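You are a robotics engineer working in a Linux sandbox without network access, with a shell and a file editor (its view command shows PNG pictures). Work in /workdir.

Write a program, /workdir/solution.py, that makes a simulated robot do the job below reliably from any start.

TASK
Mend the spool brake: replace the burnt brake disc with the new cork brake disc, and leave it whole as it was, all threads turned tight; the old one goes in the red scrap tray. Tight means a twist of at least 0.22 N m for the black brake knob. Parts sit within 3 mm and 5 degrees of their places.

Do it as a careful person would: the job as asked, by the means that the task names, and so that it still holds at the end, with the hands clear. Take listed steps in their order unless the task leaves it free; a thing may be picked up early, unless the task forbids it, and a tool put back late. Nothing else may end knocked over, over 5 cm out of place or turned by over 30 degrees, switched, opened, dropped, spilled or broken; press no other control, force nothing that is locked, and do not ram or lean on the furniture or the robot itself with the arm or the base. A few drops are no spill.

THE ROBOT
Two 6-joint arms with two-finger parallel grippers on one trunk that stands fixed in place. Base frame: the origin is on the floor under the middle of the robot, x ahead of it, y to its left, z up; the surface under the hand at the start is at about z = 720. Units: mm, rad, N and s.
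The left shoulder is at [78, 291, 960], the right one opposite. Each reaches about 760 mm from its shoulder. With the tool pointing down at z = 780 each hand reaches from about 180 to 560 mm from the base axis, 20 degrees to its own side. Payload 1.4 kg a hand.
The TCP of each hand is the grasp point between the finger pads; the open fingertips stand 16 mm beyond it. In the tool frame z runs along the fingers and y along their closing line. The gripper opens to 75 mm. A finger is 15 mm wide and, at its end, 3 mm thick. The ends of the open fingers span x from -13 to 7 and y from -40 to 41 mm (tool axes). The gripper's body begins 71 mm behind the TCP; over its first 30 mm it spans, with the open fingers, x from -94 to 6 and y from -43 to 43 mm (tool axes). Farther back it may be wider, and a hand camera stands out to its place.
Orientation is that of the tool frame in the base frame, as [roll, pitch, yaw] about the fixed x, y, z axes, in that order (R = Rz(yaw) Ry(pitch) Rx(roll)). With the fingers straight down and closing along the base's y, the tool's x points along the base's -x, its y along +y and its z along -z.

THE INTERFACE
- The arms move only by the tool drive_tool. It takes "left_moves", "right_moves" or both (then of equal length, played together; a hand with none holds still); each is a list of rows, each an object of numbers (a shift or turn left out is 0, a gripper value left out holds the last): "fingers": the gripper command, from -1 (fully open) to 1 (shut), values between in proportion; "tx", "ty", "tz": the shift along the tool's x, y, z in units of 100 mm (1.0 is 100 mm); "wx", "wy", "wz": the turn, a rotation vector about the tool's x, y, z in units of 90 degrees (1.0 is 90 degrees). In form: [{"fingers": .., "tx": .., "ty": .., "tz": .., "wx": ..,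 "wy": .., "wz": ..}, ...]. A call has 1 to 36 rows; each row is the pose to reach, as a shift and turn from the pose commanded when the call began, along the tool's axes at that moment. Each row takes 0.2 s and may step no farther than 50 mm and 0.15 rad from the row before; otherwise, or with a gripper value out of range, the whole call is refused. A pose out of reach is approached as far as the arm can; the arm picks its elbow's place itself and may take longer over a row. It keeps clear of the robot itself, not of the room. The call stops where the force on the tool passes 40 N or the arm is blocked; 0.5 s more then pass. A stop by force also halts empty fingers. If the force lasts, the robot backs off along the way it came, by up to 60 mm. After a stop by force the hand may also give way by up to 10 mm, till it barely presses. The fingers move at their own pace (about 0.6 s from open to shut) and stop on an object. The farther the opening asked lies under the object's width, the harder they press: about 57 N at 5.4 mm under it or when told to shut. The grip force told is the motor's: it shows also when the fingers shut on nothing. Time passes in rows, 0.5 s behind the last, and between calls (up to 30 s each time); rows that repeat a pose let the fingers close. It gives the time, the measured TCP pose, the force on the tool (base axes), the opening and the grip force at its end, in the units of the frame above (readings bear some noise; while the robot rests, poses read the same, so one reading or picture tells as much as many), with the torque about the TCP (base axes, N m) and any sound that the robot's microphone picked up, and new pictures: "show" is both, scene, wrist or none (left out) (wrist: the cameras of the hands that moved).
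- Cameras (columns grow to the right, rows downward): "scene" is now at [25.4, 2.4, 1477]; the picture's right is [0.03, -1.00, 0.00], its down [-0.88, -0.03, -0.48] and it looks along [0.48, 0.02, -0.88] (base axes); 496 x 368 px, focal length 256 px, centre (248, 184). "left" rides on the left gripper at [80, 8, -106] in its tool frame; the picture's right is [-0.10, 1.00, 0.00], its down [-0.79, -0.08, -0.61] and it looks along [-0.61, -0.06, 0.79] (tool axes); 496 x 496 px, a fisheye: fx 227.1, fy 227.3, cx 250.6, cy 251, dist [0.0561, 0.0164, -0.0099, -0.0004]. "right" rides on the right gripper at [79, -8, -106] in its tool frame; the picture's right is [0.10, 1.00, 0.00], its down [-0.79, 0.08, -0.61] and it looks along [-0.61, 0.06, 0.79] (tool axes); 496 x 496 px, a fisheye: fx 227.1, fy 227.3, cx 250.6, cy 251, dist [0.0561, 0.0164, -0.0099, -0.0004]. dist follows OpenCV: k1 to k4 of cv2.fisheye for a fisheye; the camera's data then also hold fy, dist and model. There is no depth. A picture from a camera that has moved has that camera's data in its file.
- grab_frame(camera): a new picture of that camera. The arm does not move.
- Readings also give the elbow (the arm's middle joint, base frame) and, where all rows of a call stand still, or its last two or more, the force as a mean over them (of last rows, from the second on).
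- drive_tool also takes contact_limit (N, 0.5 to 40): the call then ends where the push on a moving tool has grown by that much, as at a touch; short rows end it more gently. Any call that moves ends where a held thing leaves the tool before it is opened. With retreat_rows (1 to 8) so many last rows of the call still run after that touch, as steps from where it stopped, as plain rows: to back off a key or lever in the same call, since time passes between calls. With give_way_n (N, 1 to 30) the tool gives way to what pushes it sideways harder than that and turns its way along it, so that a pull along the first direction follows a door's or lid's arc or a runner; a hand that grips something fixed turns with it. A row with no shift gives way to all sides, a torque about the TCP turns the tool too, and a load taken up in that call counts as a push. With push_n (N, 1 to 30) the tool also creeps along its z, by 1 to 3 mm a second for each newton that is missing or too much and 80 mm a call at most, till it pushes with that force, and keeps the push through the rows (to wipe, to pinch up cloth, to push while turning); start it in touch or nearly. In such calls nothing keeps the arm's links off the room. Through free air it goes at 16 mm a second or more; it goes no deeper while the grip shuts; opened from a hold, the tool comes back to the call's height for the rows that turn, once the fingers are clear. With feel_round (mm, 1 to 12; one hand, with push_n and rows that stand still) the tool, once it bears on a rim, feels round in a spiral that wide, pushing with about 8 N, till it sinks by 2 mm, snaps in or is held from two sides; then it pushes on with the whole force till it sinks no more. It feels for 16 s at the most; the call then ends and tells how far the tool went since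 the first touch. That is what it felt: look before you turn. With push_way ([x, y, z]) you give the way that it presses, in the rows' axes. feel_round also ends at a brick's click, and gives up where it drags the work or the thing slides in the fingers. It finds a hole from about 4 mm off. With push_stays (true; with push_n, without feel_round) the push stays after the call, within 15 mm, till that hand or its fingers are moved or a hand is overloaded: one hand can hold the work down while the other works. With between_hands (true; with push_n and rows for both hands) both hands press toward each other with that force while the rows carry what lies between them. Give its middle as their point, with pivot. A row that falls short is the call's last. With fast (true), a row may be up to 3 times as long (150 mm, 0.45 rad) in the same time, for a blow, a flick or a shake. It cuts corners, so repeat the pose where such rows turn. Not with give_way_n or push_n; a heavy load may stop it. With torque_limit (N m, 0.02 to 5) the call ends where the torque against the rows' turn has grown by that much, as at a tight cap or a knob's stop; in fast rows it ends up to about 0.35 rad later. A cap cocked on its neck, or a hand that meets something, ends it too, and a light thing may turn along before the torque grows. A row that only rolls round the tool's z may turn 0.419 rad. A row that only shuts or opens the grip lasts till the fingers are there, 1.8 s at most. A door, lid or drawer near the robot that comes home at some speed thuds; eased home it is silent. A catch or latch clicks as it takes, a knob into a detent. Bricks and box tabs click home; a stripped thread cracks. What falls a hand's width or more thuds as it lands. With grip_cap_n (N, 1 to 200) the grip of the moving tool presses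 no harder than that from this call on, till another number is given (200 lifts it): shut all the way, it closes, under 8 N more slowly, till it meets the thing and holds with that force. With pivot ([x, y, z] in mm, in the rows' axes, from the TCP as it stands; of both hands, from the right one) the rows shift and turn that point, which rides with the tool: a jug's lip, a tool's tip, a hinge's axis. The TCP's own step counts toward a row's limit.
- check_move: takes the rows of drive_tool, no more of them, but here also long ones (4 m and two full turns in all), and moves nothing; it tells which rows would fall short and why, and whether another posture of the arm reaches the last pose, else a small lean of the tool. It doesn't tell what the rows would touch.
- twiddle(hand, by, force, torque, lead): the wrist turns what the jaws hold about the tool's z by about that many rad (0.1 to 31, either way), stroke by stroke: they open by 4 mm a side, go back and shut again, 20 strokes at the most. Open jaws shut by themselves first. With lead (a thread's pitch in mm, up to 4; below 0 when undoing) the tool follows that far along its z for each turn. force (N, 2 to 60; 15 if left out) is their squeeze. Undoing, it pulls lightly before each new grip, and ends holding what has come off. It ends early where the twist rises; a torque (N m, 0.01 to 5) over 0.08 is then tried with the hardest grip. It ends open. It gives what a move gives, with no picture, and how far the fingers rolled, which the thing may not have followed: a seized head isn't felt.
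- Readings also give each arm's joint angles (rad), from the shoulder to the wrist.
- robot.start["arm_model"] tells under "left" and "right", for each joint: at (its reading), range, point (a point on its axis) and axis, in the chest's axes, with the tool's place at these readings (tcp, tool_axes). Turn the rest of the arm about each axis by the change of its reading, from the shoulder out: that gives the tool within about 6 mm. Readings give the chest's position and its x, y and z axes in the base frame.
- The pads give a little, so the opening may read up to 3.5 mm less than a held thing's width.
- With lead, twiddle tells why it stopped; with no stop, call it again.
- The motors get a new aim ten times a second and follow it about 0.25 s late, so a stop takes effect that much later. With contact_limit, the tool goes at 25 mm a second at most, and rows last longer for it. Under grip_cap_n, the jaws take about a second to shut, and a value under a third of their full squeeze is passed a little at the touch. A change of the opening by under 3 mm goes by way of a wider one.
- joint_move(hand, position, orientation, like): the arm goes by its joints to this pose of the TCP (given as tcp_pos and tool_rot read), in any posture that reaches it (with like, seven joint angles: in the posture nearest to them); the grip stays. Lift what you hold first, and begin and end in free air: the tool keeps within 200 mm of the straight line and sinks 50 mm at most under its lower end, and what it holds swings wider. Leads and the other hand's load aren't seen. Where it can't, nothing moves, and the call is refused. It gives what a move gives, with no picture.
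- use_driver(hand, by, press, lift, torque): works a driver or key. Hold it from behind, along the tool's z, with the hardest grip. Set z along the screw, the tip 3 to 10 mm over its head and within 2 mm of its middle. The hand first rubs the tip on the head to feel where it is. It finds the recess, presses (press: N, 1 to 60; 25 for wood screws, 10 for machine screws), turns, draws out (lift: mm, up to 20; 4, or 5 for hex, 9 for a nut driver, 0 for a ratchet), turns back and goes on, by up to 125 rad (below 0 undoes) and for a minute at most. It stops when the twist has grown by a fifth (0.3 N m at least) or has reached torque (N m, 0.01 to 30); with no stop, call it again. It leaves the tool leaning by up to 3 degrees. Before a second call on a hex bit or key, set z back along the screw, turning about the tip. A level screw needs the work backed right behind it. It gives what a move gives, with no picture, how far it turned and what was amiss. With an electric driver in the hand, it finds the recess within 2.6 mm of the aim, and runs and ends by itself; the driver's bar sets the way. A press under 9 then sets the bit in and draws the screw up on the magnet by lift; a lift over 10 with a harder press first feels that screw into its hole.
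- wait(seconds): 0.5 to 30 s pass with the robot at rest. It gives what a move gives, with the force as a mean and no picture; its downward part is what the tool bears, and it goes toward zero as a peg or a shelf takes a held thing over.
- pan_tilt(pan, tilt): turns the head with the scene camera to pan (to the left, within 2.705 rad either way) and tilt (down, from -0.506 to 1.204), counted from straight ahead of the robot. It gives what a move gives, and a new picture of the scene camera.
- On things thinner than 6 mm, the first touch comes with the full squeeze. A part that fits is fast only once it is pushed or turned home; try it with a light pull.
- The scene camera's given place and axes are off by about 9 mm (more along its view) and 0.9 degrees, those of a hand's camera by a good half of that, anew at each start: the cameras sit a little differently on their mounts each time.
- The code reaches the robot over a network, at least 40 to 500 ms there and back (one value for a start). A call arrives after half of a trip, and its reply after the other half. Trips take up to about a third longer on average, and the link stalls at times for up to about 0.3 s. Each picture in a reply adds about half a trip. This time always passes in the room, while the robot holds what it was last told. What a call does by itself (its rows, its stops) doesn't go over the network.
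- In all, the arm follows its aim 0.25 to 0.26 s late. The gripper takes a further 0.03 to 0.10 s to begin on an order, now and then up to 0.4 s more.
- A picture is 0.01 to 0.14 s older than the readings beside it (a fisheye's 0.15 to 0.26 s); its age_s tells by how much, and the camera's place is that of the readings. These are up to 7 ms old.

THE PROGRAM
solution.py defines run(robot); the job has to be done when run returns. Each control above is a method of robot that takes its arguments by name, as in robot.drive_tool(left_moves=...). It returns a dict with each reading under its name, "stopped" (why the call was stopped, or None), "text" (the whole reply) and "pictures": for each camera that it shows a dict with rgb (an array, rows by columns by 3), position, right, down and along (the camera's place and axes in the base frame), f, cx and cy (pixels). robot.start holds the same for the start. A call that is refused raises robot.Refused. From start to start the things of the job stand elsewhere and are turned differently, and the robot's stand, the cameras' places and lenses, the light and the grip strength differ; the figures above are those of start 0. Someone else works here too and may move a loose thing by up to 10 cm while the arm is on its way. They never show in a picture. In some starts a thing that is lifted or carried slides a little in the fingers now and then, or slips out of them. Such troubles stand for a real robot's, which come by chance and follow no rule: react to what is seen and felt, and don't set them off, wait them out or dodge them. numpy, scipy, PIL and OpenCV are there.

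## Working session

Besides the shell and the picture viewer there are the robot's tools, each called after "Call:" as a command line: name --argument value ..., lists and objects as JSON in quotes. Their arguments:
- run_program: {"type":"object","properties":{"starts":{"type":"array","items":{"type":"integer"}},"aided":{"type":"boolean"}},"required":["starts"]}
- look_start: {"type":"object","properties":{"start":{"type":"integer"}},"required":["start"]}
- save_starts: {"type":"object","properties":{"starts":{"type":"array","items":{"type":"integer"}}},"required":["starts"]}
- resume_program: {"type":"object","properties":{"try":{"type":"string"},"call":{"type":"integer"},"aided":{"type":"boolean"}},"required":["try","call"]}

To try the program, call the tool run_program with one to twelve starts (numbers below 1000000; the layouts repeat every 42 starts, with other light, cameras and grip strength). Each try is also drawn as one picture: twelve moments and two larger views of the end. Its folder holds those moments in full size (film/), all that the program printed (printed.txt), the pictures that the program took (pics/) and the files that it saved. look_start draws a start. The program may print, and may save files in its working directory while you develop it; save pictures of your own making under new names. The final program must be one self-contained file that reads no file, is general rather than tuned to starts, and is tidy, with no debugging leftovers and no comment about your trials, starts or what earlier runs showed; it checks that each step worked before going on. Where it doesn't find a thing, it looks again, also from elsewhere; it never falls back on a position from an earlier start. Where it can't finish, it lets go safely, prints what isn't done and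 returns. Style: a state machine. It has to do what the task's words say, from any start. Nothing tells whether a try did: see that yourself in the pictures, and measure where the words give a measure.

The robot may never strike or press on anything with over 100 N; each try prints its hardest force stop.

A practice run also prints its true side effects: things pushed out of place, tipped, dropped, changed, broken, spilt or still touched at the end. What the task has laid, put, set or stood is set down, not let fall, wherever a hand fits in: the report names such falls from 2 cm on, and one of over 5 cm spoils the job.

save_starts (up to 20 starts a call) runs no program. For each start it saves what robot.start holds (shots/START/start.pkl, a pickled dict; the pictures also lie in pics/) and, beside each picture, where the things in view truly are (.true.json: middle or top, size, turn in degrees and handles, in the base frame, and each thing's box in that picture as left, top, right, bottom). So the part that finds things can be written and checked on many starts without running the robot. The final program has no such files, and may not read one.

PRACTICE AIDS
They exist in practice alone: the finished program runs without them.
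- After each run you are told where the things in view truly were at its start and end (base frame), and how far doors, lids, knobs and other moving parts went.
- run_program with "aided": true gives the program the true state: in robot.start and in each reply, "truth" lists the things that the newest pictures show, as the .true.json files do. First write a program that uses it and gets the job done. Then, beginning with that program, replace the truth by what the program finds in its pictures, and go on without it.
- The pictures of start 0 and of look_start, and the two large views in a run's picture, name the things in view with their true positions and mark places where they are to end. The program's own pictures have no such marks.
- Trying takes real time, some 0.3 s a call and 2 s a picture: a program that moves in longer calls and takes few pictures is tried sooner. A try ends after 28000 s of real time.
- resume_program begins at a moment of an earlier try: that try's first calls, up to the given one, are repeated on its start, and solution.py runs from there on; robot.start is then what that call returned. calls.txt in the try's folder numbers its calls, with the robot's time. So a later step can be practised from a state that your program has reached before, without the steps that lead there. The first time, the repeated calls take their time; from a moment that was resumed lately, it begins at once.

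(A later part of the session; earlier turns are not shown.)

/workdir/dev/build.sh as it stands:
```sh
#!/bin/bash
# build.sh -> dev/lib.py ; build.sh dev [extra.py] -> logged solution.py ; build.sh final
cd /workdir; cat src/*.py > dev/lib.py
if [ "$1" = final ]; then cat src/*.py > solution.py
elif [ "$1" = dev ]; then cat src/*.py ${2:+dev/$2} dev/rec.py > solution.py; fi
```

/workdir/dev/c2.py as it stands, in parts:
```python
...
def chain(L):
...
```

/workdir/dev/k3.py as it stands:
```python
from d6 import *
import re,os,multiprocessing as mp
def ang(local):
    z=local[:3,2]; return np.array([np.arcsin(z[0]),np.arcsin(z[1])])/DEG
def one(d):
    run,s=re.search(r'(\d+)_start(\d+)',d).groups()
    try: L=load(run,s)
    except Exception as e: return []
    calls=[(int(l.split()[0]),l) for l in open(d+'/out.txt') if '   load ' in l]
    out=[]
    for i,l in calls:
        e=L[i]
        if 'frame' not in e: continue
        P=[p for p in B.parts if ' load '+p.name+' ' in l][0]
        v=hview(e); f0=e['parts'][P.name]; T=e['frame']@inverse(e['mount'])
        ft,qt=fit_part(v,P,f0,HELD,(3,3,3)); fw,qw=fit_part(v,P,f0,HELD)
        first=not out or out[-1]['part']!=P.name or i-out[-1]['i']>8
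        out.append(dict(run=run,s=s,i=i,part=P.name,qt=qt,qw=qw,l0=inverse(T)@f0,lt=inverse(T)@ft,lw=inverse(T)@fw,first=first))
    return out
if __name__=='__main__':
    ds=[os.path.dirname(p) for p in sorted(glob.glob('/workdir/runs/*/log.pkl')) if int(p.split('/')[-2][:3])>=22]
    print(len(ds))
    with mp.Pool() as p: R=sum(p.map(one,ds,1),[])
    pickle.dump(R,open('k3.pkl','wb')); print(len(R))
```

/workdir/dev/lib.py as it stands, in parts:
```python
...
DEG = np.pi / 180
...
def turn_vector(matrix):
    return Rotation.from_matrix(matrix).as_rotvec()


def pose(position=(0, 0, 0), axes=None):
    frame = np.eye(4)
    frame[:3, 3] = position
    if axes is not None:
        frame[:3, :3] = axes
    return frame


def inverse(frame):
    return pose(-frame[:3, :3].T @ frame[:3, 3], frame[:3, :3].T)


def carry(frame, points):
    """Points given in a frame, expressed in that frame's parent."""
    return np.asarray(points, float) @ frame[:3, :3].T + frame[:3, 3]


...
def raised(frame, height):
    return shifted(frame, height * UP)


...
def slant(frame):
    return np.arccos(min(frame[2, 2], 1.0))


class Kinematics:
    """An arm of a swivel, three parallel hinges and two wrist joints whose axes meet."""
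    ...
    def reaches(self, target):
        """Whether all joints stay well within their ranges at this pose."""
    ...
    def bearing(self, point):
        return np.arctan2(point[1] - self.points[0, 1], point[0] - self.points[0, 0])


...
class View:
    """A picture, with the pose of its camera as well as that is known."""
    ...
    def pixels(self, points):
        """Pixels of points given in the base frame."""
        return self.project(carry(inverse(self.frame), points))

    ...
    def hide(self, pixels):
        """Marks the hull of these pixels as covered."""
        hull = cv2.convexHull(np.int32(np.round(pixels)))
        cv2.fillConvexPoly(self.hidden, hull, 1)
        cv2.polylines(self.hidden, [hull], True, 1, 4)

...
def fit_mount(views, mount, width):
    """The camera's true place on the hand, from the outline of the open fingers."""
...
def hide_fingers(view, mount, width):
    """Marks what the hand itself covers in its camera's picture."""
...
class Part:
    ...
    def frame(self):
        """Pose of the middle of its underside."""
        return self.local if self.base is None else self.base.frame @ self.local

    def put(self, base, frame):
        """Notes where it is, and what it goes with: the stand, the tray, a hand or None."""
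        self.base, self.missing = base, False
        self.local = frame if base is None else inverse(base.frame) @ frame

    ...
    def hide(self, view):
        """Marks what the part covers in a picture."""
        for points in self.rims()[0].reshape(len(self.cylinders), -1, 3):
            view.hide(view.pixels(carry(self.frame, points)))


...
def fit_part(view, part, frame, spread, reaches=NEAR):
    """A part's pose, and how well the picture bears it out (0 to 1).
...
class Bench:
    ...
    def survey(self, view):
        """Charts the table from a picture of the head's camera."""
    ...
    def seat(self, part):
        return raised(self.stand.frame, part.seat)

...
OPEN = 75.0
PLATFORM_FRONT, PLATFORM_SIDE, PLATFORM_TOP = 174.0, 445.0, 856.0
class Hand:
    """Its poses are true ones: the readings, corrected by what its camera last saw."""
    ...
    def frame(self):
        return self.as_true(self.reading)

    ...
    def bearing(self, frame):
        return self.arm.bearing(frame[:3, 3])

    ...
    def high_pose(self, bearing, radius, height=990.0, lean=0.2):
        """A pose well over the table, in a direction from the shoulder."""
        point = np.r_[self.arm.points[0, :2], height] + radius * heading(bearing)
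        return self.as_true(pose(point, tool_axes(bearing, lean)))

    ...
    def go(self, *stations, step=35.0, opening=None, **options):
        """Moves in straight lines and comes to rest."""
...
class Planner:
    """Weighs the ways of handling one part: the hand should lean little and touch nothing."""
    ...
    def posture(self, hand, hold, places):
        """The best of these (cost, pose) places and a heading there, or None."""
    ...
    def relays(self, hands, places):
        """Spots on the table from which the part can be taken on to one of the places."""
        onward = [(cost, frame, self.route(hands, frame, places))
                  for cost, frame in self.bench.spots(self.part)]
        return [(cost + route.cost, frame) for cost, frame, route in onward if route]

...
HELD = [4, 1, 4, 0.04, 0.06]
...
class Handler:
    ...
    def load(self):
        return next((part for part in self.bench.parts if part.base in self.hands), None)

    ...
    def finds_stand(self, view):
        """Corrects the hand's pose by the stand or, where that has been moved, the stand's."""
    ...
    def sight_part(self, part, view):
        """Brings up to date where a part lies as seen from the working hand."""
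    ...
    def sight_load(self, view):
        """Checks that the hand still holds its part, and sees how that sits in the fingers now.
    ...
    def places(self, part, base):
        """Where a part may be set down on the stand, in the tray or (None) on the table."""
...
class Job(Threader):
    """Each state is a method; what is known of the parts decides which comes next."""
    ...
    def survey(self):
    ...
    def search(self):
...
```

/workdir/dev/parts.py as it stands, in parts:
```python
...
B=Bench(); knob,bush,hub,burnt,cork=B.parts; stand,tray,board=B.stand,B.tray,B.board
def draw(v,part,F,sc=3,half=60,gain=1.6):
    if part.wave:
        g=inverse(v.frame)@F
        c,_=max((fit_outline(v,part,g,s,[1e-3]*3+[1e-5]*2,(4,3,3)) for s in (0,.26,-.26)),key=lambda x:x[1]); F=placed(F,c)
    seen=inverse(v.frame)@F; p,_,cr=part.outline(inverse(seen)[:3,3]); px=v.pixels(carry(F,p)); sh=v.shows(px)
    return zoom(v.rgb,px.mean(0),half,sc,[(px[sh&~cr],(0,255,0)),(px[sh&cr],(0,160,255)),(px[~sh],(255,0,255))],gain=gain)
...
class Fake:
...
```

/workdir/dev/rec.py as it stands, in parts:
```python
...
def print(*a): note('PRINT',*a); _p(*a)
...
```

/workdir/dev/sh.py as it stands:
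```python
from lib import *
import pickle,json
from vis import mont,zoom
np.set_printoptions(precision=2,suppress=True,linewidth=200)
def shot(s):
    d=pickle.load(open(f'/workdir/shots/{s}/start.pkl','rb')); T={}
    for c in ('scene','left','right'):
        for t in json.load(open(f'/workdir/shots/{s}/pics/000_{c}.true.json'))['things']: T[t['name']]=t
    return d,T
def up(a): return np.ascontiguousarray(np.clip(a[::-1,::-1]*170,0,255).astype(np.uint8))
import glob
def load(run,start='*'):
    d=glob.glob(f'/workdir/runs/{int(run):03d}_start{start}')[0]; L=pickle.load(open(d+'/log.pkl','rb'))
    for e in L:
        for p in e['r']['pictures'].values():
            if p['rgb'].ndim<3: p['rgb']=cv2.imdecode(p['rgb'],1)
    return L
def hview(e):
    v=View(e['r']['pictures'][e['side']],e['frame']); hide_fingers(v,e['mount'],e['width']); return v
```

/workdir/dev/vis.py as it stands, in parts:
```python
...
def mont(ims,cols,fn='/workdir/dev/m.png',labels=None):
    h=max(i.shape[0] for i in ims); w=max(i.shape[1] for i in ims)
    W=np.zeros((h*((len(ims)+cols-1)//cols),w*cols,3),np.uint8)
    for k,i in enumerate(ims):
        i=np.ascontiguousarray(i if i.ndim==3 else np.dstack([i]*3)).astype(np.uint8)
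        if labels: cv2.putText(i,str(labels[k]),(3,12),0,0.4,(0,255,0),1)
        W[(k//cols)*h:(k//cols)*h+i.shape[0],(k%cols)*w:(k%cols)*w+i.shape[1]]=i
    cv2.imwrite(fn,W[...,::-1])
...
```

```bash
cd /workdir; cmp solution.py dev/solution_047.py && echo same; sed -n 100,180p runs/048_start2099/calls.txt | tr '\n' ';'; echo; ls runs/048_start2099/pics | grep png | tail -40 | tr '\n' ' '; cat runs/048_start2099/printed.txt
```

```text
same
100 363.5 s drive_tool;101 366.8 s drive_tool;102 368.9 s drive_tool;103 370.7 s drive_tool;104 372.9 s drive_tool;105 377.1 s drive_tool;106 379.1 s drive_tool;107 381.4 s drive_tool;108 385.7 s drive_tool;109 387.7 s drive_tool;110 389.8 s drive_tool;111 391.6 s drive_tool;112 393.3 s drive_tool;113 394.4 s drive_tool;114 397.0 s drive_tool;115 400.1 s drive_tool;116 403.1 s drive_tool;117 405.7 s drive_tool;118 408.2 s drive_tool;119 409.6 s drive_tool;120 411.8 s drive_tool;121 414.3 s drive_tool;122 415.6 s drive_tool;123 417.0 s drive_tool;124 419.9 s drive_tool;125 423.1 s drive_tool;126 425.4 s drive_tool;127 427.6 s drive_tool;128 430.0 s drive_tool;129 432.4 s drive_tool;130 433.9 s drive_tool;131 436.1 s drive_tool;132 439.9 s drive_tool;133 441.9 s drive_tool;134 443.5 s drive_tool;135 446.0 s drive_tool;136 447.3 s drive_tool;137 448.4 s drive_tool;138 449.7 s drive_tool;139 450.8 s drive_tool;140 452.0 s drive_tool;141 453.3 s drive_tool;142 454.4 s drive_tool;143 455.7 s drive_tool;144 456.9 s drive_tool;145 458.1 s drive_tool;146 459.3 s drive_tool;147 460.4 s drive_tool;148 461.6 s drive_tool;149 462.8 s drive_tool;150 464.1 s drive_tool;151 465.3 s drive_tool;152 466.5 s drive_tool;153 467.7 s drive_tool;154 468.9 s drive_tool;155 470.0 s drive_tool;156 471.2 s drive_tool;157 472.4 s drive_tool;158 473.6 s drive_tool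;159 474.8 s drive_tool;160 476.0 s drive_tool;161 477.2 s drive_tool;162 478.3 s drive_tool;163 479.5 s drive_tool;164 480.7 s drive_tool;165 481.8 s drive_tool;166 483.0 s drive_tool;167 484.2 s drive_tool;168 485.3 s drive_tool;169 486.5 s drive_tool;170 487.8 s drive_tool;171 488.9 s drive_tool;172 490.1 s drive_tool;173 491.3 s drive_tool;174 492.4 s drive_tool;175 493.6 s drive_tool;176 494.8 s drive_tool;177 496.0 s drive_tool;
107_right.png 109_right.png 110_right.png 112_right.png 113_right.png 118_right.png 119_right.png 120_right.png 121_right.png 123_right.png 125_right.png 126_right.png 130_right.png 131_right.png 133_right.png 134_right.png 136_right.png 137_right.png 138_right.png 139_right.png 140_right.png 142_right.png 143_right.png 144_right.png 147_right.png 148_right.png 149_right.png 150_right.png 151_right.png 154_right.png 155_right.png 158_right.png 159_right.png 160_right.png 161_right.png 162_right.png 164_right.png 166_right.png 167_right.png 170_right.png Gave up (the arm fell short). Not done: fitting the hub, fitting the bush, fitting the knob, tightening the knob
```

View /workdir/runs/048_start2099/film.png

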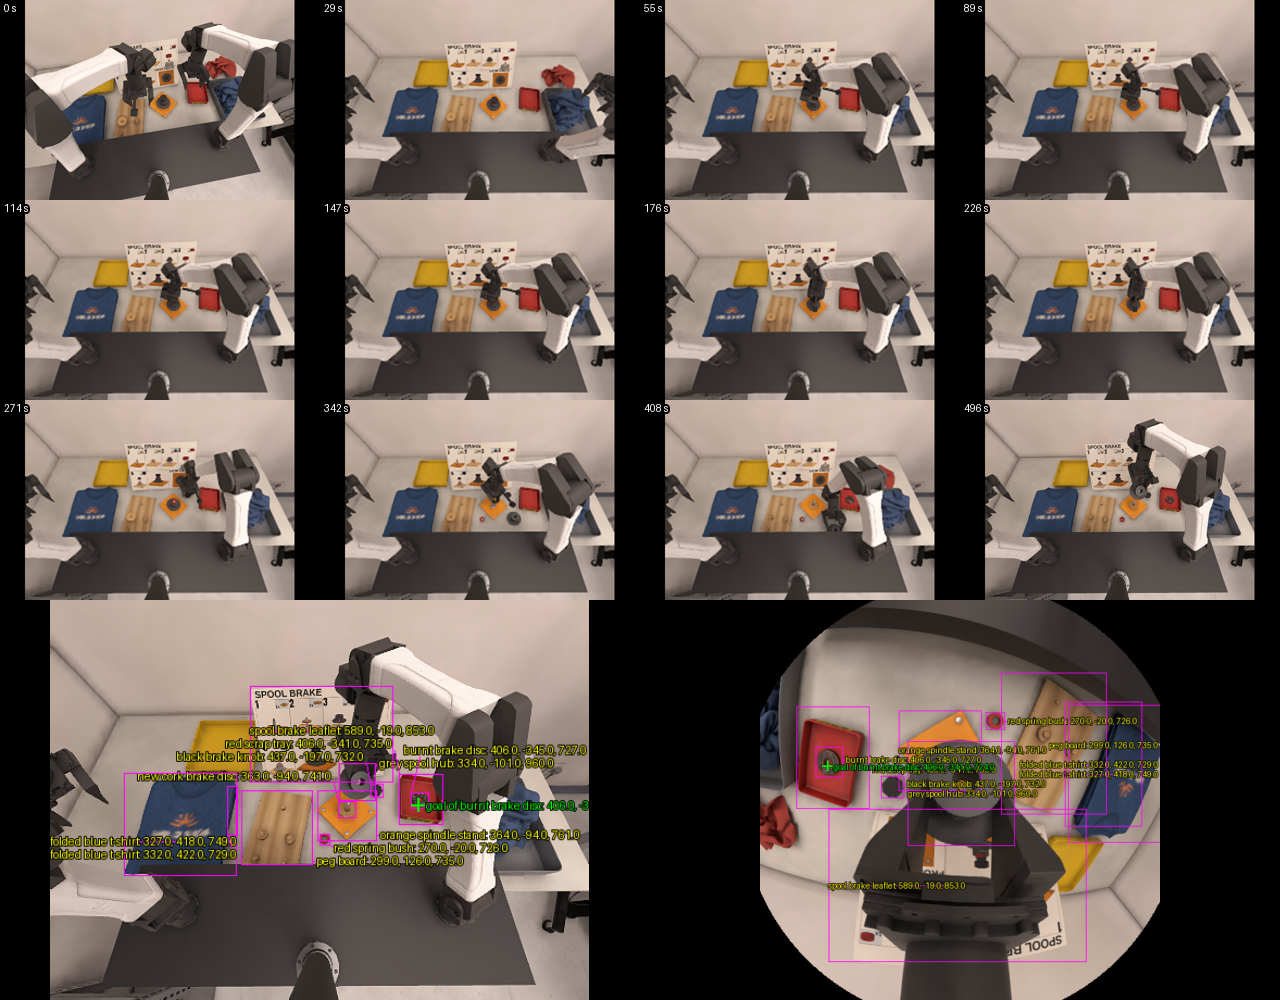

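```bash
cd /workdir/dev; cat > k7.py <<'EOF'
from d6 import *
import json
from PIL import Image
np.set_printoptions(precision=2,suppress=True,linewidth=200)
d='/workdir/runs/048_start2099/pics/'
def pic(n):
    j=json.load(open(d+f'{n:03d}_right.json')); j['rgb']=np.array(Image.open(d+f'{n:03d}_right.png').convert('RGB')); return j
L=load(44,2030); r=L[0]['r']
tool=pose(r['right_tcp_pos'],Rotation.from_euler('xyz',r['right_tool_rot']).as_matrix())
mount=inverse(tool)@View(r['pictures']['right']).frame
ims=[]
for n in (155,158,159,160,161,162,164,166,167,170):
    p=pic(n); T=View(p).frame@inverse(mount)
    print(n,T[:3,3],'heading %.0f'%(np.arctan2(-T[1,0],-T[0,0])/DEG),'lean %.1f'%(np.arcsin(-T[2,0])/DEG),'roll %.1f'%(np.arcsin(T[2,1])/DEG))
    ims.append(cv2.resize(p['rgb'],(380,380),interpolation=cv2.INTER_AREA))
mont(ims,5)
print(r['arm_model']['right']['range'])
EOF
python3 k7.py; cat > /workdir/solution.py <<'EOF'
def run(robot):
    s = robot.start
    print(s["text"])
EOF
```

```text
155 [ 236.42 -177.65  853.7 ] heading -10 lean -29.9 roll -3.9
158 [ 290.2  -162.24  900.67] heading 30 lean -0.6 roll 0.6
159 [ 200.27 -212.85  801.66] heading 16 lean -26.2 roll 6.3
160 [ 195.08 -219.32  792.7 ] heading 2 lean -32.4 roll 4.0
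161 [ 194.69 -218.19  771.4 ] heading -0 lean -32.6 roll 2.6
162 [ 195.05 -217.76  738.06] heading -1 lean -31.3 roll 0.9
164 [ 194.09 -213.21  738.95] heading -1 lean -30.9 roll 0.1
166 [ 197.9  -212.74  767.25] heading -1 lean -30.0 roll -0.1
167 [366.37 -87.53 849.89] heading -37 lean -29.8 roll 2.6
170 [373.   -77.72 853.14] heading 7 lean -18.8 roll 3.3
[[-2.58309, 3.01942], [-1.53589, 2.05949], [0.0, 0.0], [0.03491, 3.05433], [-1.53589, 1.53589], [0.03491, 3.10669], [-2.05949, 2.05949]]
```

View /workdir/dev/m.png

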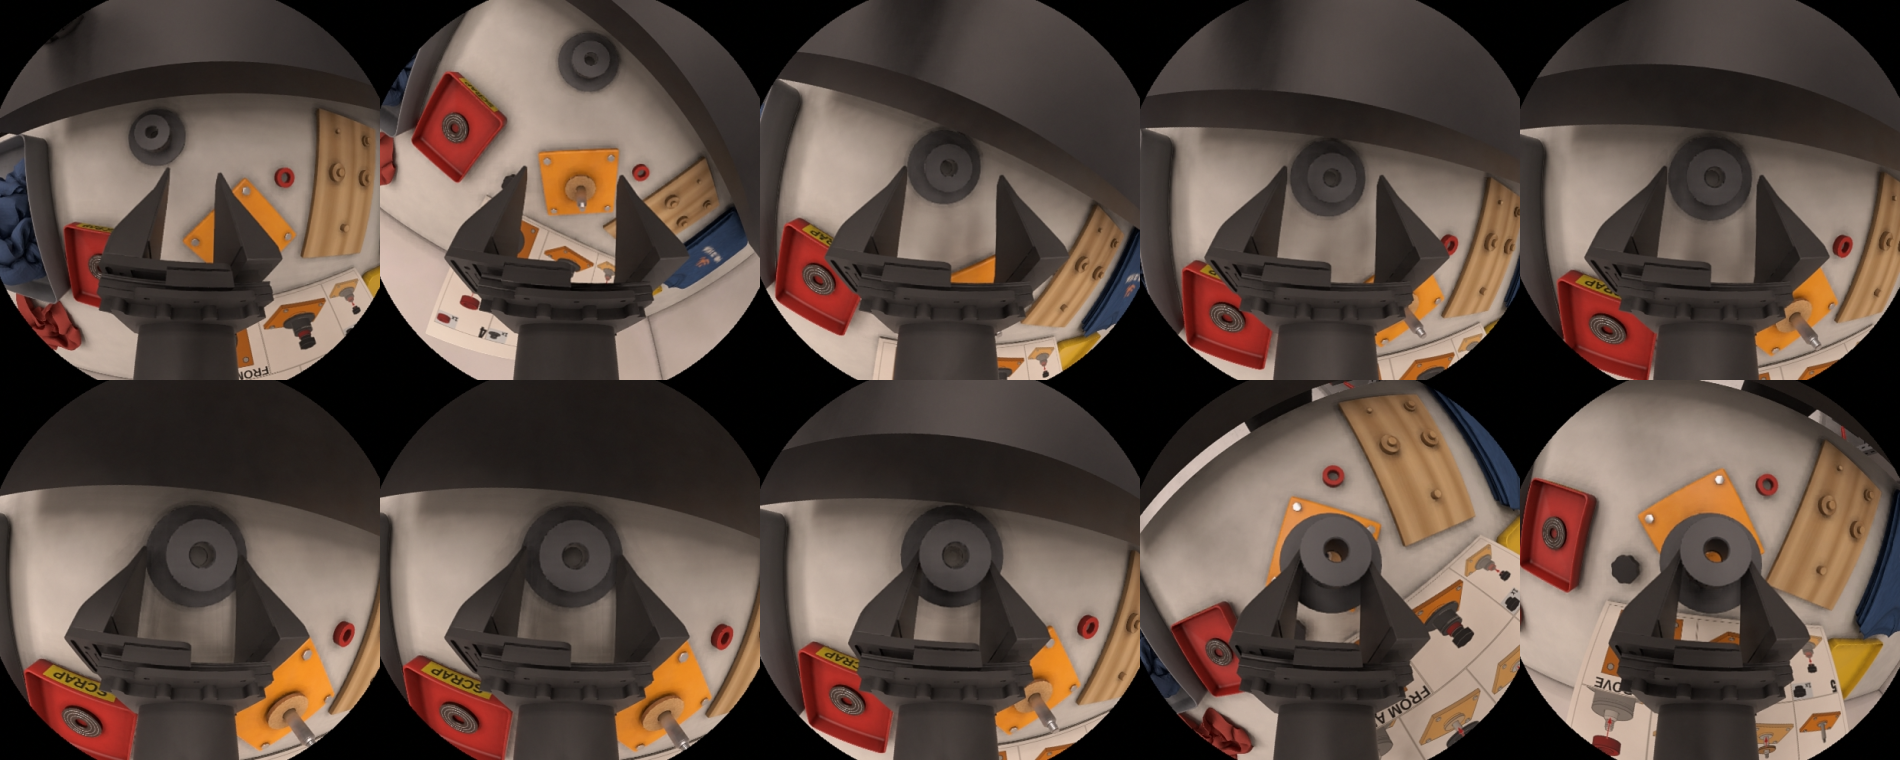

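Call:
resume_program --try "048_start2099" --call 135

```text
start 2099: the program ran to its end; ended at 441 s after 0 calls; force stops 0; side effects: brake hub is still touched; picture: runs/049_start2099/film.png
truly, at the start (base frame, mm): orange spindle stand middle [364.0, -94.0, 761.0], turned -49.0 degrees; new cork brake disc middle [281.0, 172.0, 745.0], turned -99.0 degrees; grey spool hub middle [364.0, -94.0, 762.0], turned -49.0 degrees; red spring bush middle [364.0, -94.0, 786.0], turned -49.0 degrees; black brake knob middle [364.0, -94.0, 804.0], turned -49.0 degrees; brake scrap top [406.0, -337.0, 724.0], turned -100.0 degrees; peg board middle [299.0, 126.0, 735.0], turned -99.0 degrees; red scrap tray middle [406.0, -337.0, 735.0], turned -100.0 degrees; spool brake leaflet middle [589.0, -19.0, 853.0], turned -87.0 degrees; blue work t-shirt middle [332.0, -542.0, 768.0]; grey laundry tray middle [310.0, -550.0, 750.0], turned 180.0 degrees; folded blue t-shirt middle [327.0, 418.0, 749.0], turned -89.0 degrees
truly, at the end (base frame, mm): orange spindle stand middle [364.0, -94.0, 761.0], turned -49.0 degrees; new cork brake disc middle [364.0, -94.0, 741.0], turned -132.0 degrees; grey spool hub middle [379.0, -87.0, 846.0], turned -104.0 degrees; red spring bush middle [270.0, -20.0, 726.0], turned -16.0 degrees; black brake knob middle [438.0, -196.0, 732.0], turned -105.0 degrees; burnt brake disc middle [406.0, -344.0, 727.0], turned -91.0 degrees; brake scrap top [406.0, -343.0, 724.0], turned -100.0 degrees; spool brake leaflet middle [589.0, -19.0, 853.0], turned -87.0 degrees; peg board middle [299.0, 126.0, 735.0], turned -99.0 degrees; folded blue t-shirt middle [327.0, 418.0, 749.0], turned -89.0 degrees; folded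 blue t-shirt middle [332.0, 422.0, 729.0], turned -91.0 degrees; red scrap tray middle [406.0, -343.0, 735.0], turned -100.0 degrees
clock: 440.9
left_tcp_pos: [250.3, 498.0, 990.0]
left_tool_rot: [-3.14, 0.202, -2.337]
left_ft_force: [0.5, 0.1, 0.5]
left_moment: [-0.02, -0.02, 0.05]
left_width: 75.1
left_grip_force: 0.1
left_joint angles: [-0.806, -0.009, 0.0, 1.78, 1.169, 1.569, -0.003]
left_elbow: [72.1, 312.4, 1224.4]
right_tcp_pos: [374.2, -78.5, 852.8]
right_tool_rot: [3.082, -0.324, -3.014]
right_ft_force: [-4.1, -3.2, -2.6]
right_moment: [0.21, -0.28, 0.0]
right_width: 48.8
right_grip_force: 51.5
right_joint angles: [0.501, 0.974, 0.0, 1.0, 1.45, 1.4, 0.358]
right_elbow: [269.7, -186.6, 1108.6]
right hand out of reach, approached as far as the arm can: row 8 (row 8: joint 4 at its end (1 is at the shoulder); short by 1.0 mm and 0.052 rad)
right joints allow a turn about the tool's z of: [1.745, -0.349]
chest position: [-0.0, -0.1, 960.0]
chest axes: [[1.0, 0.0, 0.0], [0.0, 1.0, 0.0], [0.0, 0.0, 1.0]]
head pan, tilt: [-0.002, 1.079]
```

```bash
cd /workdir/dev; sed -i 's/for n in (155,158,159,160,161,162,164,166,167,170):/for n in (106,107,109,110,112,113,143,144,147,148,149,150,151,154,155):/' k7.py; ls ../runs/048_start2099/pics | grep png | tr '\n' ' ' | cut -c1-700; sed -i 's/(106,107/(107/' k7.py; python3 k7.py; cat > /workdir/solution.py <<'EOF'
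def run(robot):
    s = robot.start
    print(*[l for l in s["text"].split("\n") if l.startswith("right") and "elbow" not in l and "force" not in l], sep="\n")
EOF
```

```text
000_left.png 000_right.png 000_scene.png 004_scene.png 005_left.png 007_left.png 010_right.png 011_right.png 013_right.png 014_right.png 015_right.png 017_right.png 018_right.png 089_right.png 090_right.png 095_right.png 096_right.png 097_right.png 098_right.png 100_right.png 102_right.png 106_right.png 107_right.png 109_right.png 110_right.png 112_right.png 113_right.png 118_right.png 119_right.png 120_right.png 121_right.png 123_right.png 125_right.png 126_right.png 130_right.png 131_right.png 133_right.png 134_right.png 136_right.png 137_right.png 138_right.png 139_right.png 140_right.png 142_right.png 143_right.png 144_right.png 147_right.png 148_right.png 149_right.png 150_right.png 151
107 [363.75 -78.63 850.63] heading 31 lean 4.2 roll 1.6
109 [362.27 -80.86 806.14] heading 31 lean 3.9 roll 0.8
110 [361.75 -80.82 772.17] heading 31 lean 3.9 roll 0.8
112 [359.69 -82.43 843.68] heading 31 lean 3.0 roll 0.7
113 [ 280.7  -211.48  794.42] heading 16 lean 4.7 roll 1.2
143 [359.38 -80.33 764.44] heading 31 lean 22.1 roll 0.3
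144 [359.38 -80.89 759.17] heading 31 lean 21.8 roll 0.5
147 [358.58 -81.96 834.84] heading 31 lean 21.6 roll 0.6
148 [ 280.52 -209.87  805.  ] heading 16 lean 3.0 roll 1.0
149 [ 202.72 -204.56  799.92] heading 13 lean -24.5 roll -1.5
150 [ 194.38 -204.05  774.69] heading -1 lean -31.2 roll -4.8
151 [ 196.65 -204.26  740.07] heading -2 lean -31.4 roll -5.3
154 [ 200.69 -202.86  767.11] heading -2 lean -30.3 roll -4.9
155 [ 236.42 -177.65  853.7 ] heading -10 lean -29.9 roll -3.9
[[-2.58309, 3.01942], [-1.53589, 2.05949], [0.0, 0.0], [0.03491, 3.05433], [-1.53589, 1.53589], [0.03491, 3.10669], [-2.05949, 2.05949]]
```

View /workdir/dev/m.png

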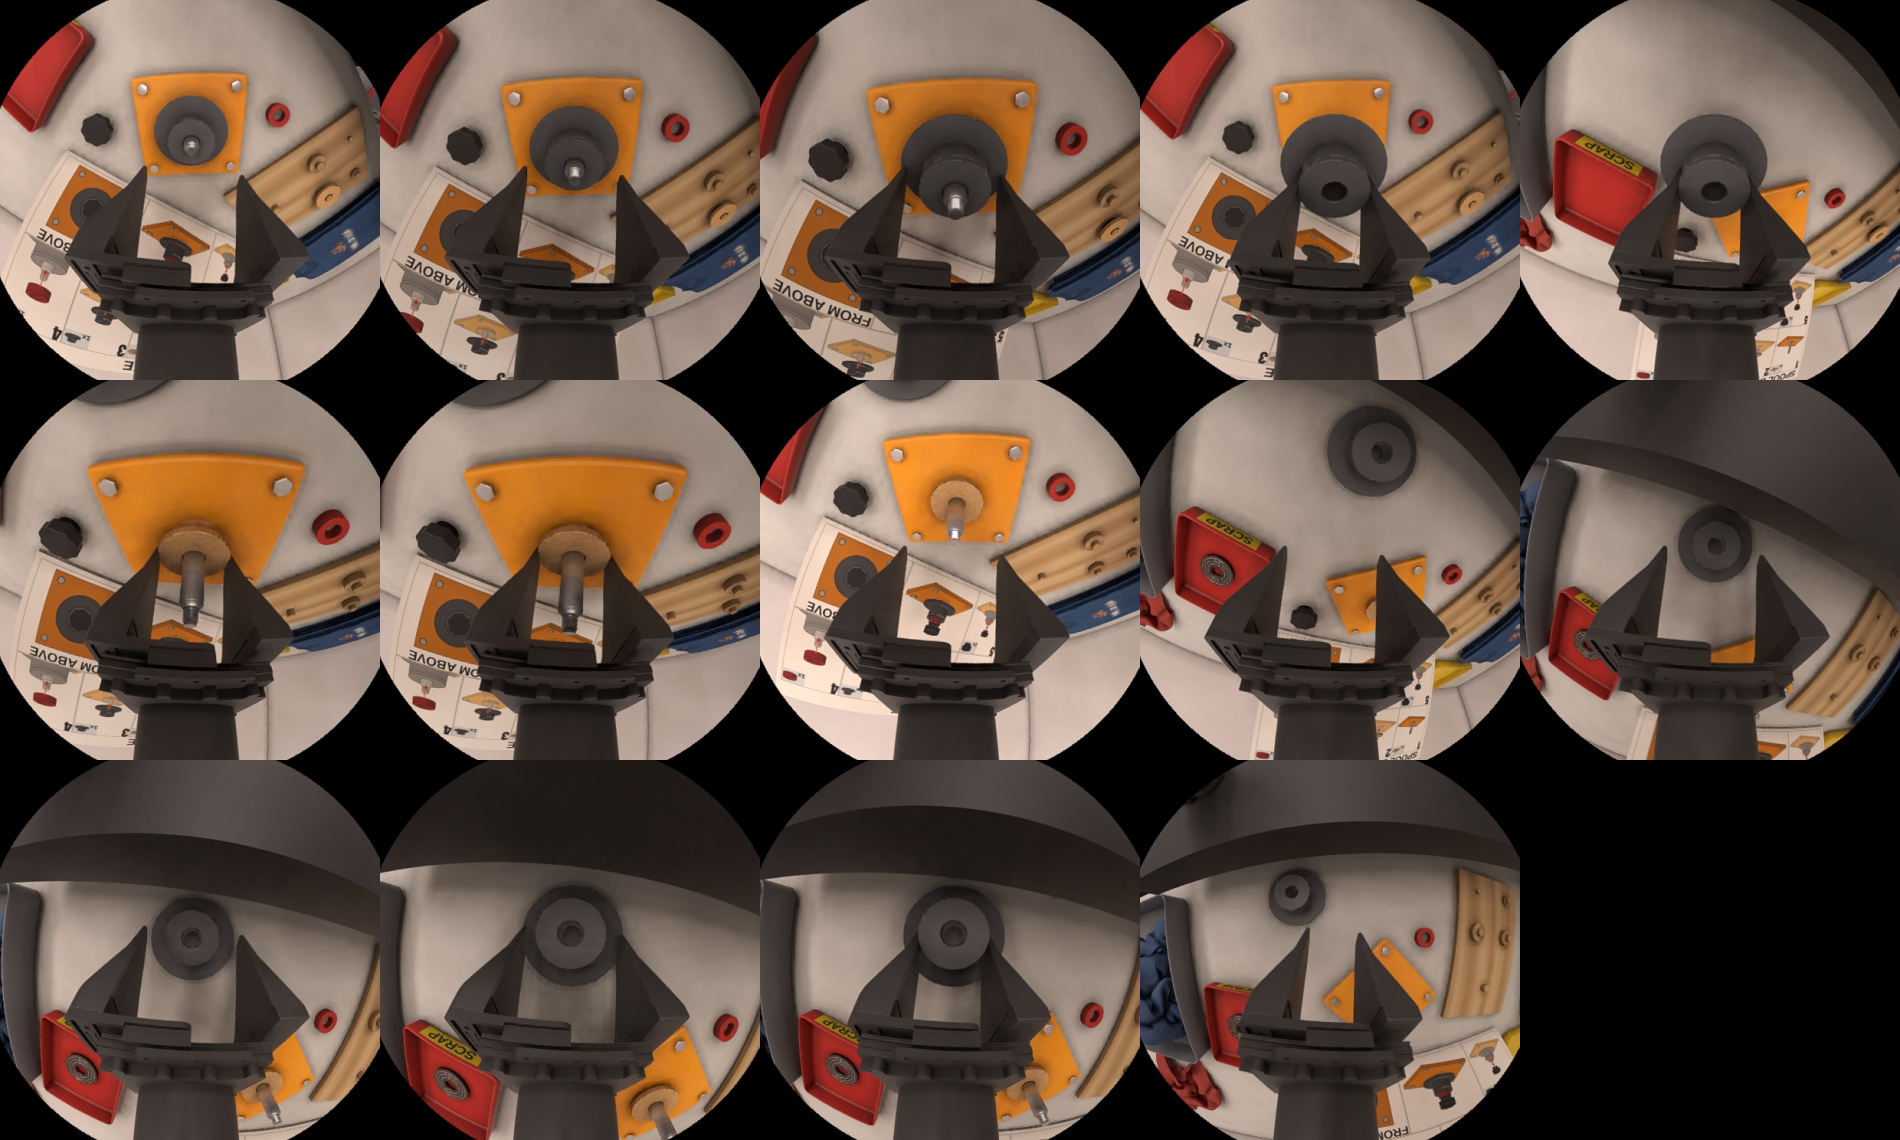

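Call:
resume_program --try "048_start2099" --call 132

```text
start 2099: the program ran to its end; ended at 435 s after 0 calls; force stops 0; side effects: brake hub is still touched; picture: runs/050_start2099/film.png
truly, at the start (base frame, mm): orange spindle stand middle [364.0, -94.0, 761.0], turned -49.0 degrees; new cork brake disc middle [281.0, 172.0, 745.0], turned -99.0 degrees; grey spool hub middle [364.0, -94.0, 762.0], turned -49.0 degrees; red spring bush middle [364.0, -94.0, 786.0], turned -49.0 degrees; black brake knob middle [364.0, -94.0, 804.0], turned -49.0 degrees; brake scrap top [406.0, -337.0, 724.0], turned -100.0 degrees; peg board middle [299.0, 126.0, 735.0], turned -99.0 degrees; red scrap tray middle [406.0, -337.0, 735.0], turned -100.0 degrees; spool brake leaflet middle [589.0, -19.0, 853.0], turned -87.0 degrees; blue work t-shirt middle [332.0, -542.0, 768.0]; grey laundry tray middle [310.0, -550.0, 750.0], turned 180.0 degrees; folded blue t-shirt middle [327.0, 418.0, 749.0], turned -89.0 degrees
truly, at the end (base frame, mm): orange spindle stand middle [364.0, -94.0, 761.0], turned -49.0 degrees; new cork brake disc middle [364.0, -94.0, 741.0], turned -132.0 degrees; grey spool hub middle [370.0, -92.0, 844.0], turned -150.0 degrees; red spring bush middle [270.0, -20.0, 726.0], turned -16.0 degrees; black brake knob middle [438.0, -196.0, 732.0], turned -105.0 degrees; burnt brake disc middle [406.0, -344.0, 727.0], turned -91.0 degrees; brake scrap top [406.0, -343.0, 724.0], turned -100.0 degrees; spool brake leaflet middle [589.0, -19.0, 853.0], turned -87.0 degrees; peg board middle [299.0, 126.0, 735.0], turned -99.0 degrees; folded blue t-shirt middle [327.0, 418.0, 749.0], turned -89.0 degrees; folded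 blue t-shirt middle [332.0, 422.0, 729.0], turned -91.0 degrees; red scrap tray middle [406.0, -343.0, 735.0], turned -100.0 degrees
right_tcp_pos: [367.4, -88.3, 850.8]
right_tool_rot: [3.092, -0.516, 2.49]
right_moment: [-0.01, -0.03, 0.05]
right_width: 49.1
right_joint angles: [0.321, 0.791, 0.0, 1.431, 1.187, 1.121, 0.923]
right joints allow a turn about the tool's z of: [1.047, -3.142]
```

```bash
cd /workdir; dev/build.sh final; cd dev; cat > k8.py <<'EOF'
from d6 import *
import json,types
from PIL import Image
from k3 import ang
d='/workdir/runs/048_start2099/pics/'
def pic(n,c='right'):
    j=json.load(open(d+f'{n:03d}_{c}.json')); j['rgb']=np.array(Image.open(d+f'{n:03d}_{c}.png').convert('RGB')); return j
L=load(44,2030); st=dict(L[0]['r'])
def make():
    J=Job(Fake(st)); B=J.bench; h=J.hands[1]; J.hand=h; J.surveyed=True
    view=View(pic(4,'scene')); view.hide(view.pixels(np.array([[x, y, PLATFORM_TOP] for x in (0, PLATFORM_FRONT) for y in (-PLATFORM_SIDE, PLATFORM_SIDE)])))
    B.survey(view)
    h.mount,share=fit_mount([View(pic(n)) for n in (0,10)],h.told_mount,OPEN); h.calibrated=True
    def at(n,w):
        v=View(pic(n)); h.reading=h.command=v.frame@inverse(h.told_mount); h.width=w; v.frame=h.frame@h.mount; hide_fingers(v,h.mount,w); return v
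    J.finds_stand(at(10,75)); J.finds_stand(at(158,75))
    D=B.stand.frame[:3,3]-[364,-94,720]
    B.burnt.put(B.tray,raised(B.tray.frame,4)); B.cork.put(B.stand,B.seat(B.cork)); B.knob.put(None,pose(D+[438,-196,720])); B.bush.put(None,pose(D+[270,-20,720])); B.hub.put(None,pose(D+[195,-220,720]))
    return J,at
if __name__=='__main__':
    J,at=make(); B=J.bench; h=J.hand; P=B.hub; print(B.stand.frame[:3,3],h.offset,turn_vector(h.tilt)/DEG)
    for n in (159,160,161,162,164): J.sight_part(P,at(n,75)); print(n,P.frame[:3,3],slant(P.frame)/DEG)
    hold=P.hold(-32*DEG); between=carry(inverse(h.frame),P.frame[:3,3])*[1,0,1]; P.put(h,h.frame@pose(between,hold[:3,:3])); print(hold[:3,3],between)
    ims=[]
    for n in (166,167,170):
        v=at(n,49); ok=J.sight_load(v); s=J.finds_stand(v); print(n,ok,'loose',J.loose,'stand',s,P.local[:3,3],ang(P.local),'q',fit_part(at(n,49),P,P.frame,HELD)[1],'slant',slant(P.frame)/DEG)
        ims.append(draw(at(n,49),P,P.frame,sc=3,half=100))
        pl=Planner(B,P); places=J.places(P,B.stand)
        for tag,pls in (('stand',places),('relay',pl.relays(J.hands,places))):
            g=pl.posture(h,P.local,pls); print('   ',tag,g and (round(g.cost,1),g.frame[:3,3],round(g.yaw/DEG),round(h.bearing(g.frame)/DEG)))
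    mont(ims,3)
EOF
python3 k8.py; grep -h " route " ../runs/0{25,26,27,35,44}_*/out.txt | sed 's/.*route //; s/ cost.*//; s/ left//; s/ right//' | sort | uniq -c
```

```text
[380.58 -89.42 720.  ] [15.08 -8.98  4.15] [-1.64  2.35  2.23]
159 [ 202.1  -223.47  714.6 ] 2.214671874608805
160 [ 201.35 -226.13  713.33] 3.6096247753065014
161 [ 201.11 -225.4   713.24] 4.198314928505021
162 [ 200.86 -222.64  713.49] 3.5792006413564064
164 [ 200.99 -222.68  713.42] 3.2607686818890698
[-9.04  0.   29.87] [-9.41  0.   29.31]
166 True loose False stand False [-9.07  0.09 28.79] [30.25 -1.38] q 0.9923399914853365 slant 2.1338940244129607
    stand (np.float64(7.0), array([380.58, -89.42, 744.  ]), -37, 33)
    relay (np.float64(9.5), array([ 298., -220.,  720.]), 19, 19)
167 True loose False stand False [-15.53  -1.53  24.47] [21.86 -6.74] q 0.9980286425465819 slant 10.833393481374967
    stand (np.float64(4.0), array([380.58, -89.42, 744.  ]), 73, 33)
    relay (np.float64(9.5), array([ 298., -220.,  720.]), 19, 19)
170 True loose False stand True [-15.38  -1.67  24.51] [21.97 -8.27] q 0.9973832656075544 slant 10.313868845044697
    stand (np.float64(4.0), array([380.58, -89.42, 744.  ]), 73, 33)
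    relay (np.float64(10.1), array([ 298., -220.,  720.]), 19, 19)
      1 burnt disc lean -8.0
      2 burnt disc lean 0.0
     27 burnt disc lean 13.0
      3 burnt disc lean 19.0
      2 burnt disc lean 25.0
      2 burnt disc lean 30.0
      1 burnt disc lean 35.0
      1 burnt disc lean 7.0
     51 bush lean 13.0
     15 bush lean 19.0
      4 bush lean 25.0
      7 bush lean 30.0
      1 bush lean 7.0
      1 cork disc lean -14.0
      1 cork disc lean -26.0
      1 cork disc lean 0.0
      8 cork disc lean 13.0
      9 cork disc lean 19.0
      9 cork disc lean 25.0
      7 cork disc lean 30.0
      3 cork disc lean 35.0
      1 cork disc lean 7.0
      1 hub lean 0.0
     48 hub lean 13.0
      6 hub lean 19.0
     17 hub lean 25.0
      4 hub lean 30.0
      3 hub lean 35.0
      2 hub lean 7.0
     92 knob lean 13.0
      9 knob lean 19.0
      6 knob lean 25.0
      5 knob lean 30.0
      4 knob lean 7.0
```

View /workdir/dev/m.png

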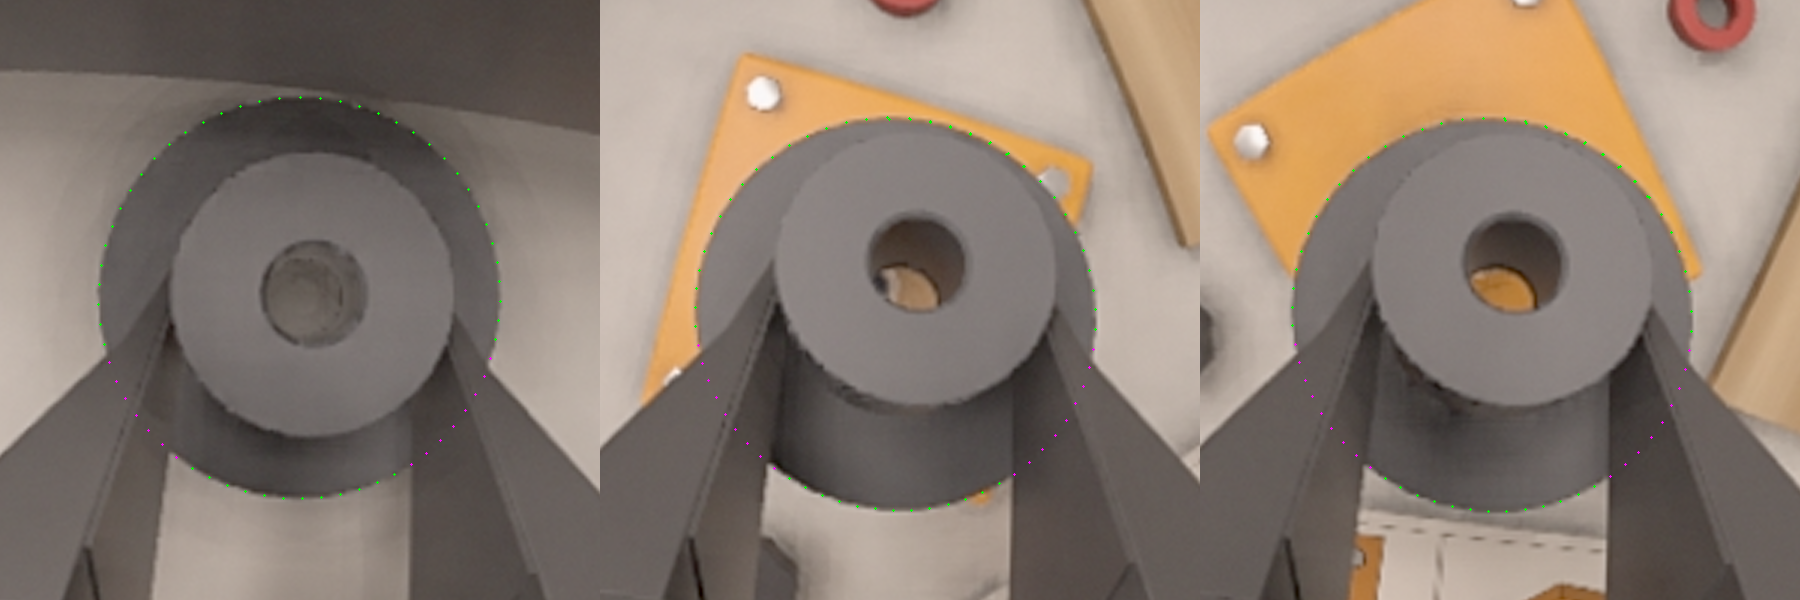

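```bash
cd /workdir/dev; grep -l "cork disc .* lean -26\|cork disc .* lean -14" ../runs/0{25,26,27}_*/out.txt | while read f; do echo $f; grep -A12 "cork disc .* lean -" $f | grep -v "home miss" | cut -c1-150 | head -12; done
cat > k9.py <<'EOF'
from d6 import *
from c2 import chain
import re,os
tot=0; bad=[]
for p in sorted(glob.glob('/workdir/runs/*/log.pkl')):
    d=os.path.dirname(p); run,s=re.search(r'(\d+)_start(\d+)',d).groups()
    if int(run) not in (25,26,27,35,44): continue
    L=pickle.load(open(p,'rb')); st=L[0]['r']
    chest=pose(st["chest position"],Rotation.from_matrix(np.array(st["chest axes"]).T).as_matrix())
    K={k:Kinematics(st['arm_model'][k],chest) for k in ('left','right')}
    for c in chain(L):
        tot+=1; ok=[K[c['side']].reaches(f) for f in c['path']]
        if not all(ok): bad.append((run,s,c['i'],''.join('.' if o else 'x' for o in ok),c['c1'][:3,3].round().tolist(),'out of reach' in L[c['i']]['r']['text']))
print(tot,len(bad))
for b in bad[:60]: print(b)
EOF
python3 k9.py
cat > x_probe.py <<'EOF'


def run(robot):
    hand = Hand(robot, "right")
    for radius, z in ((350, 850), (300, 900), (450, 830)):
        hand.go(hand.high_pose(0.55, radius, z + 60, 0.2), step=45) if radius == 350 else None
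        frames = [hand.high_pose(0.55, radius, z, -lean * DEG) for lean in np.arange(0, 36, 1.0)]
        rows = []
        for frame in frames:
            step = inverse(hand.command) @ frame
            rows.append(dict(zip(("tx", "ty", "tz", "wx", "wy", "wz"), np.r_[step[:3, 3] / 100, turn_vector(step[:3, :3]) / (90 * DEG)].tolist())))
        print(radius, z, "model: first bad row", [hand.arm.reaches(f) for f in frames].index(False) + 1 if not all(hand.arm.reaches(f) for f in frames) else None)
        print(robot.check_move(right_moves=rows)["text"][:330])
EOF
cd /workdir; cat src/*.py dev/x_probe.py > solution.py
```

```text
../runs/026_start138/out.txt
 99  338  route cork disc left lean -14.0 cost 15 veer 0 to [396.6 198.6] off [-27.8   2.3   3.8] [ 3.  -2.5 -5.2] mount True
100  340    part cork disc q0.96 [-213.5  201.5   25.3] slant 3.2 TRUE [-210, 199, 22] t0 y-42
101  342    part cork disc q0.93 [-213.2  200.2   25. ] slant 3.4 TRUE [-210, 199, 22] t0 y-42
102  345    part cork disc q0.95 [-213.2  200.1   24.8] slant 4.0 TRUE [-210, 199, 22] t0 y-42
104  349    load cork disc q0.85 w 53.7 [ 1.  -0.3 14.8] -14.6 at [-215.6  197.5   56.9] TRUE [-213, 196, 54] t1 y-41
105  355    load cork disc q0.88 w 53.7 [ 0.3 -0.1 16.2] -18.3 at [  0.7   1.5 100.2] TRUE [11, -4, 100] t4 y-152
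106  357    load cork disc q0.92 w 53.7 [ 0.1 -0.1 16.4] -17.6 at [ 1.3 -2.3 91.5] TRUE [1, -3, 91] t4 y-152
107  359    load cork disc q0.91 w 53.7 [-0.3 -0.  16.8] -18.1 at [ 0.5 -0.4 90.4] TRUE [-1, -1, 91] t4 y-151
112  371   lower cork disc [ 0.1 -0.3 18.8] F [-0.6 -1.   2.3] TRUE [0, -1, 20] t4 y-151
115  376   let go cork disc TRUE [0, 0, 18] t0 y-150
../runs/026_start141/out.txt
103  342  route cork disc left lean -26.0 cost 66 veer 0 to [444.6 206.6] off [-14.6   8.4  -3.5] [-0.5  1.3  0.9] mount True
104  345    part cork disc q0.98 [-253.3  202.    13.1] slant 1.9 TRUE [-238, 186, 22] t0 y-42
105  347    part cork disc q0.96 [-253.4  201.7   13.4] slant 2.6 TRUE [-238, 186, 22] t0 y-42
107  350    load cork disc q0.84 w 54.2 [-1.3 -0.2 16.8] -25.4 at [-253.6  201.7   44.3] TRUE [-239, 187, 53] t1 y-41
108  355    load cork disc q0.89 w 54.2 [-2.  -0.1 17.7] -31.2 at [  1.7   1.8 101. ] TRUE [12, -5, 110] t2 y-25
109  357    load cork disc q0.87 w 54.2 [-1.5  0.1 17. ] -26.8 at [ 0.3 -2.6 93.9] TRUE [1, -5, 92] t4 y-26
110  360    load cork disc q0.88 w 54.2 [-1.5  0.1 16.9] -25.9 at [-2.1 -0.5 91.6] TRUE [-2, -1, 89] t3 y-26
111  362    load cork disc q0.90 w 54.2 [-1.5 -0.  16.9] -25.7 at [ 2.6  1.5 91.9] TRUE [3, 2, 90] t4 y-26
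112  365    load cork disc q0.88 w 54.2 [-1.4  0.1 16.8] -25.9 at [-0.7  0.5 89.2] TRUE [0, 0, 86] t3 y-25
117  376   lower cork disc [-0.3 -0.4 20.5] F [-1.5  0.4  1.2] TRUE [0, -1, 19] t3 y-25
9170 0
```

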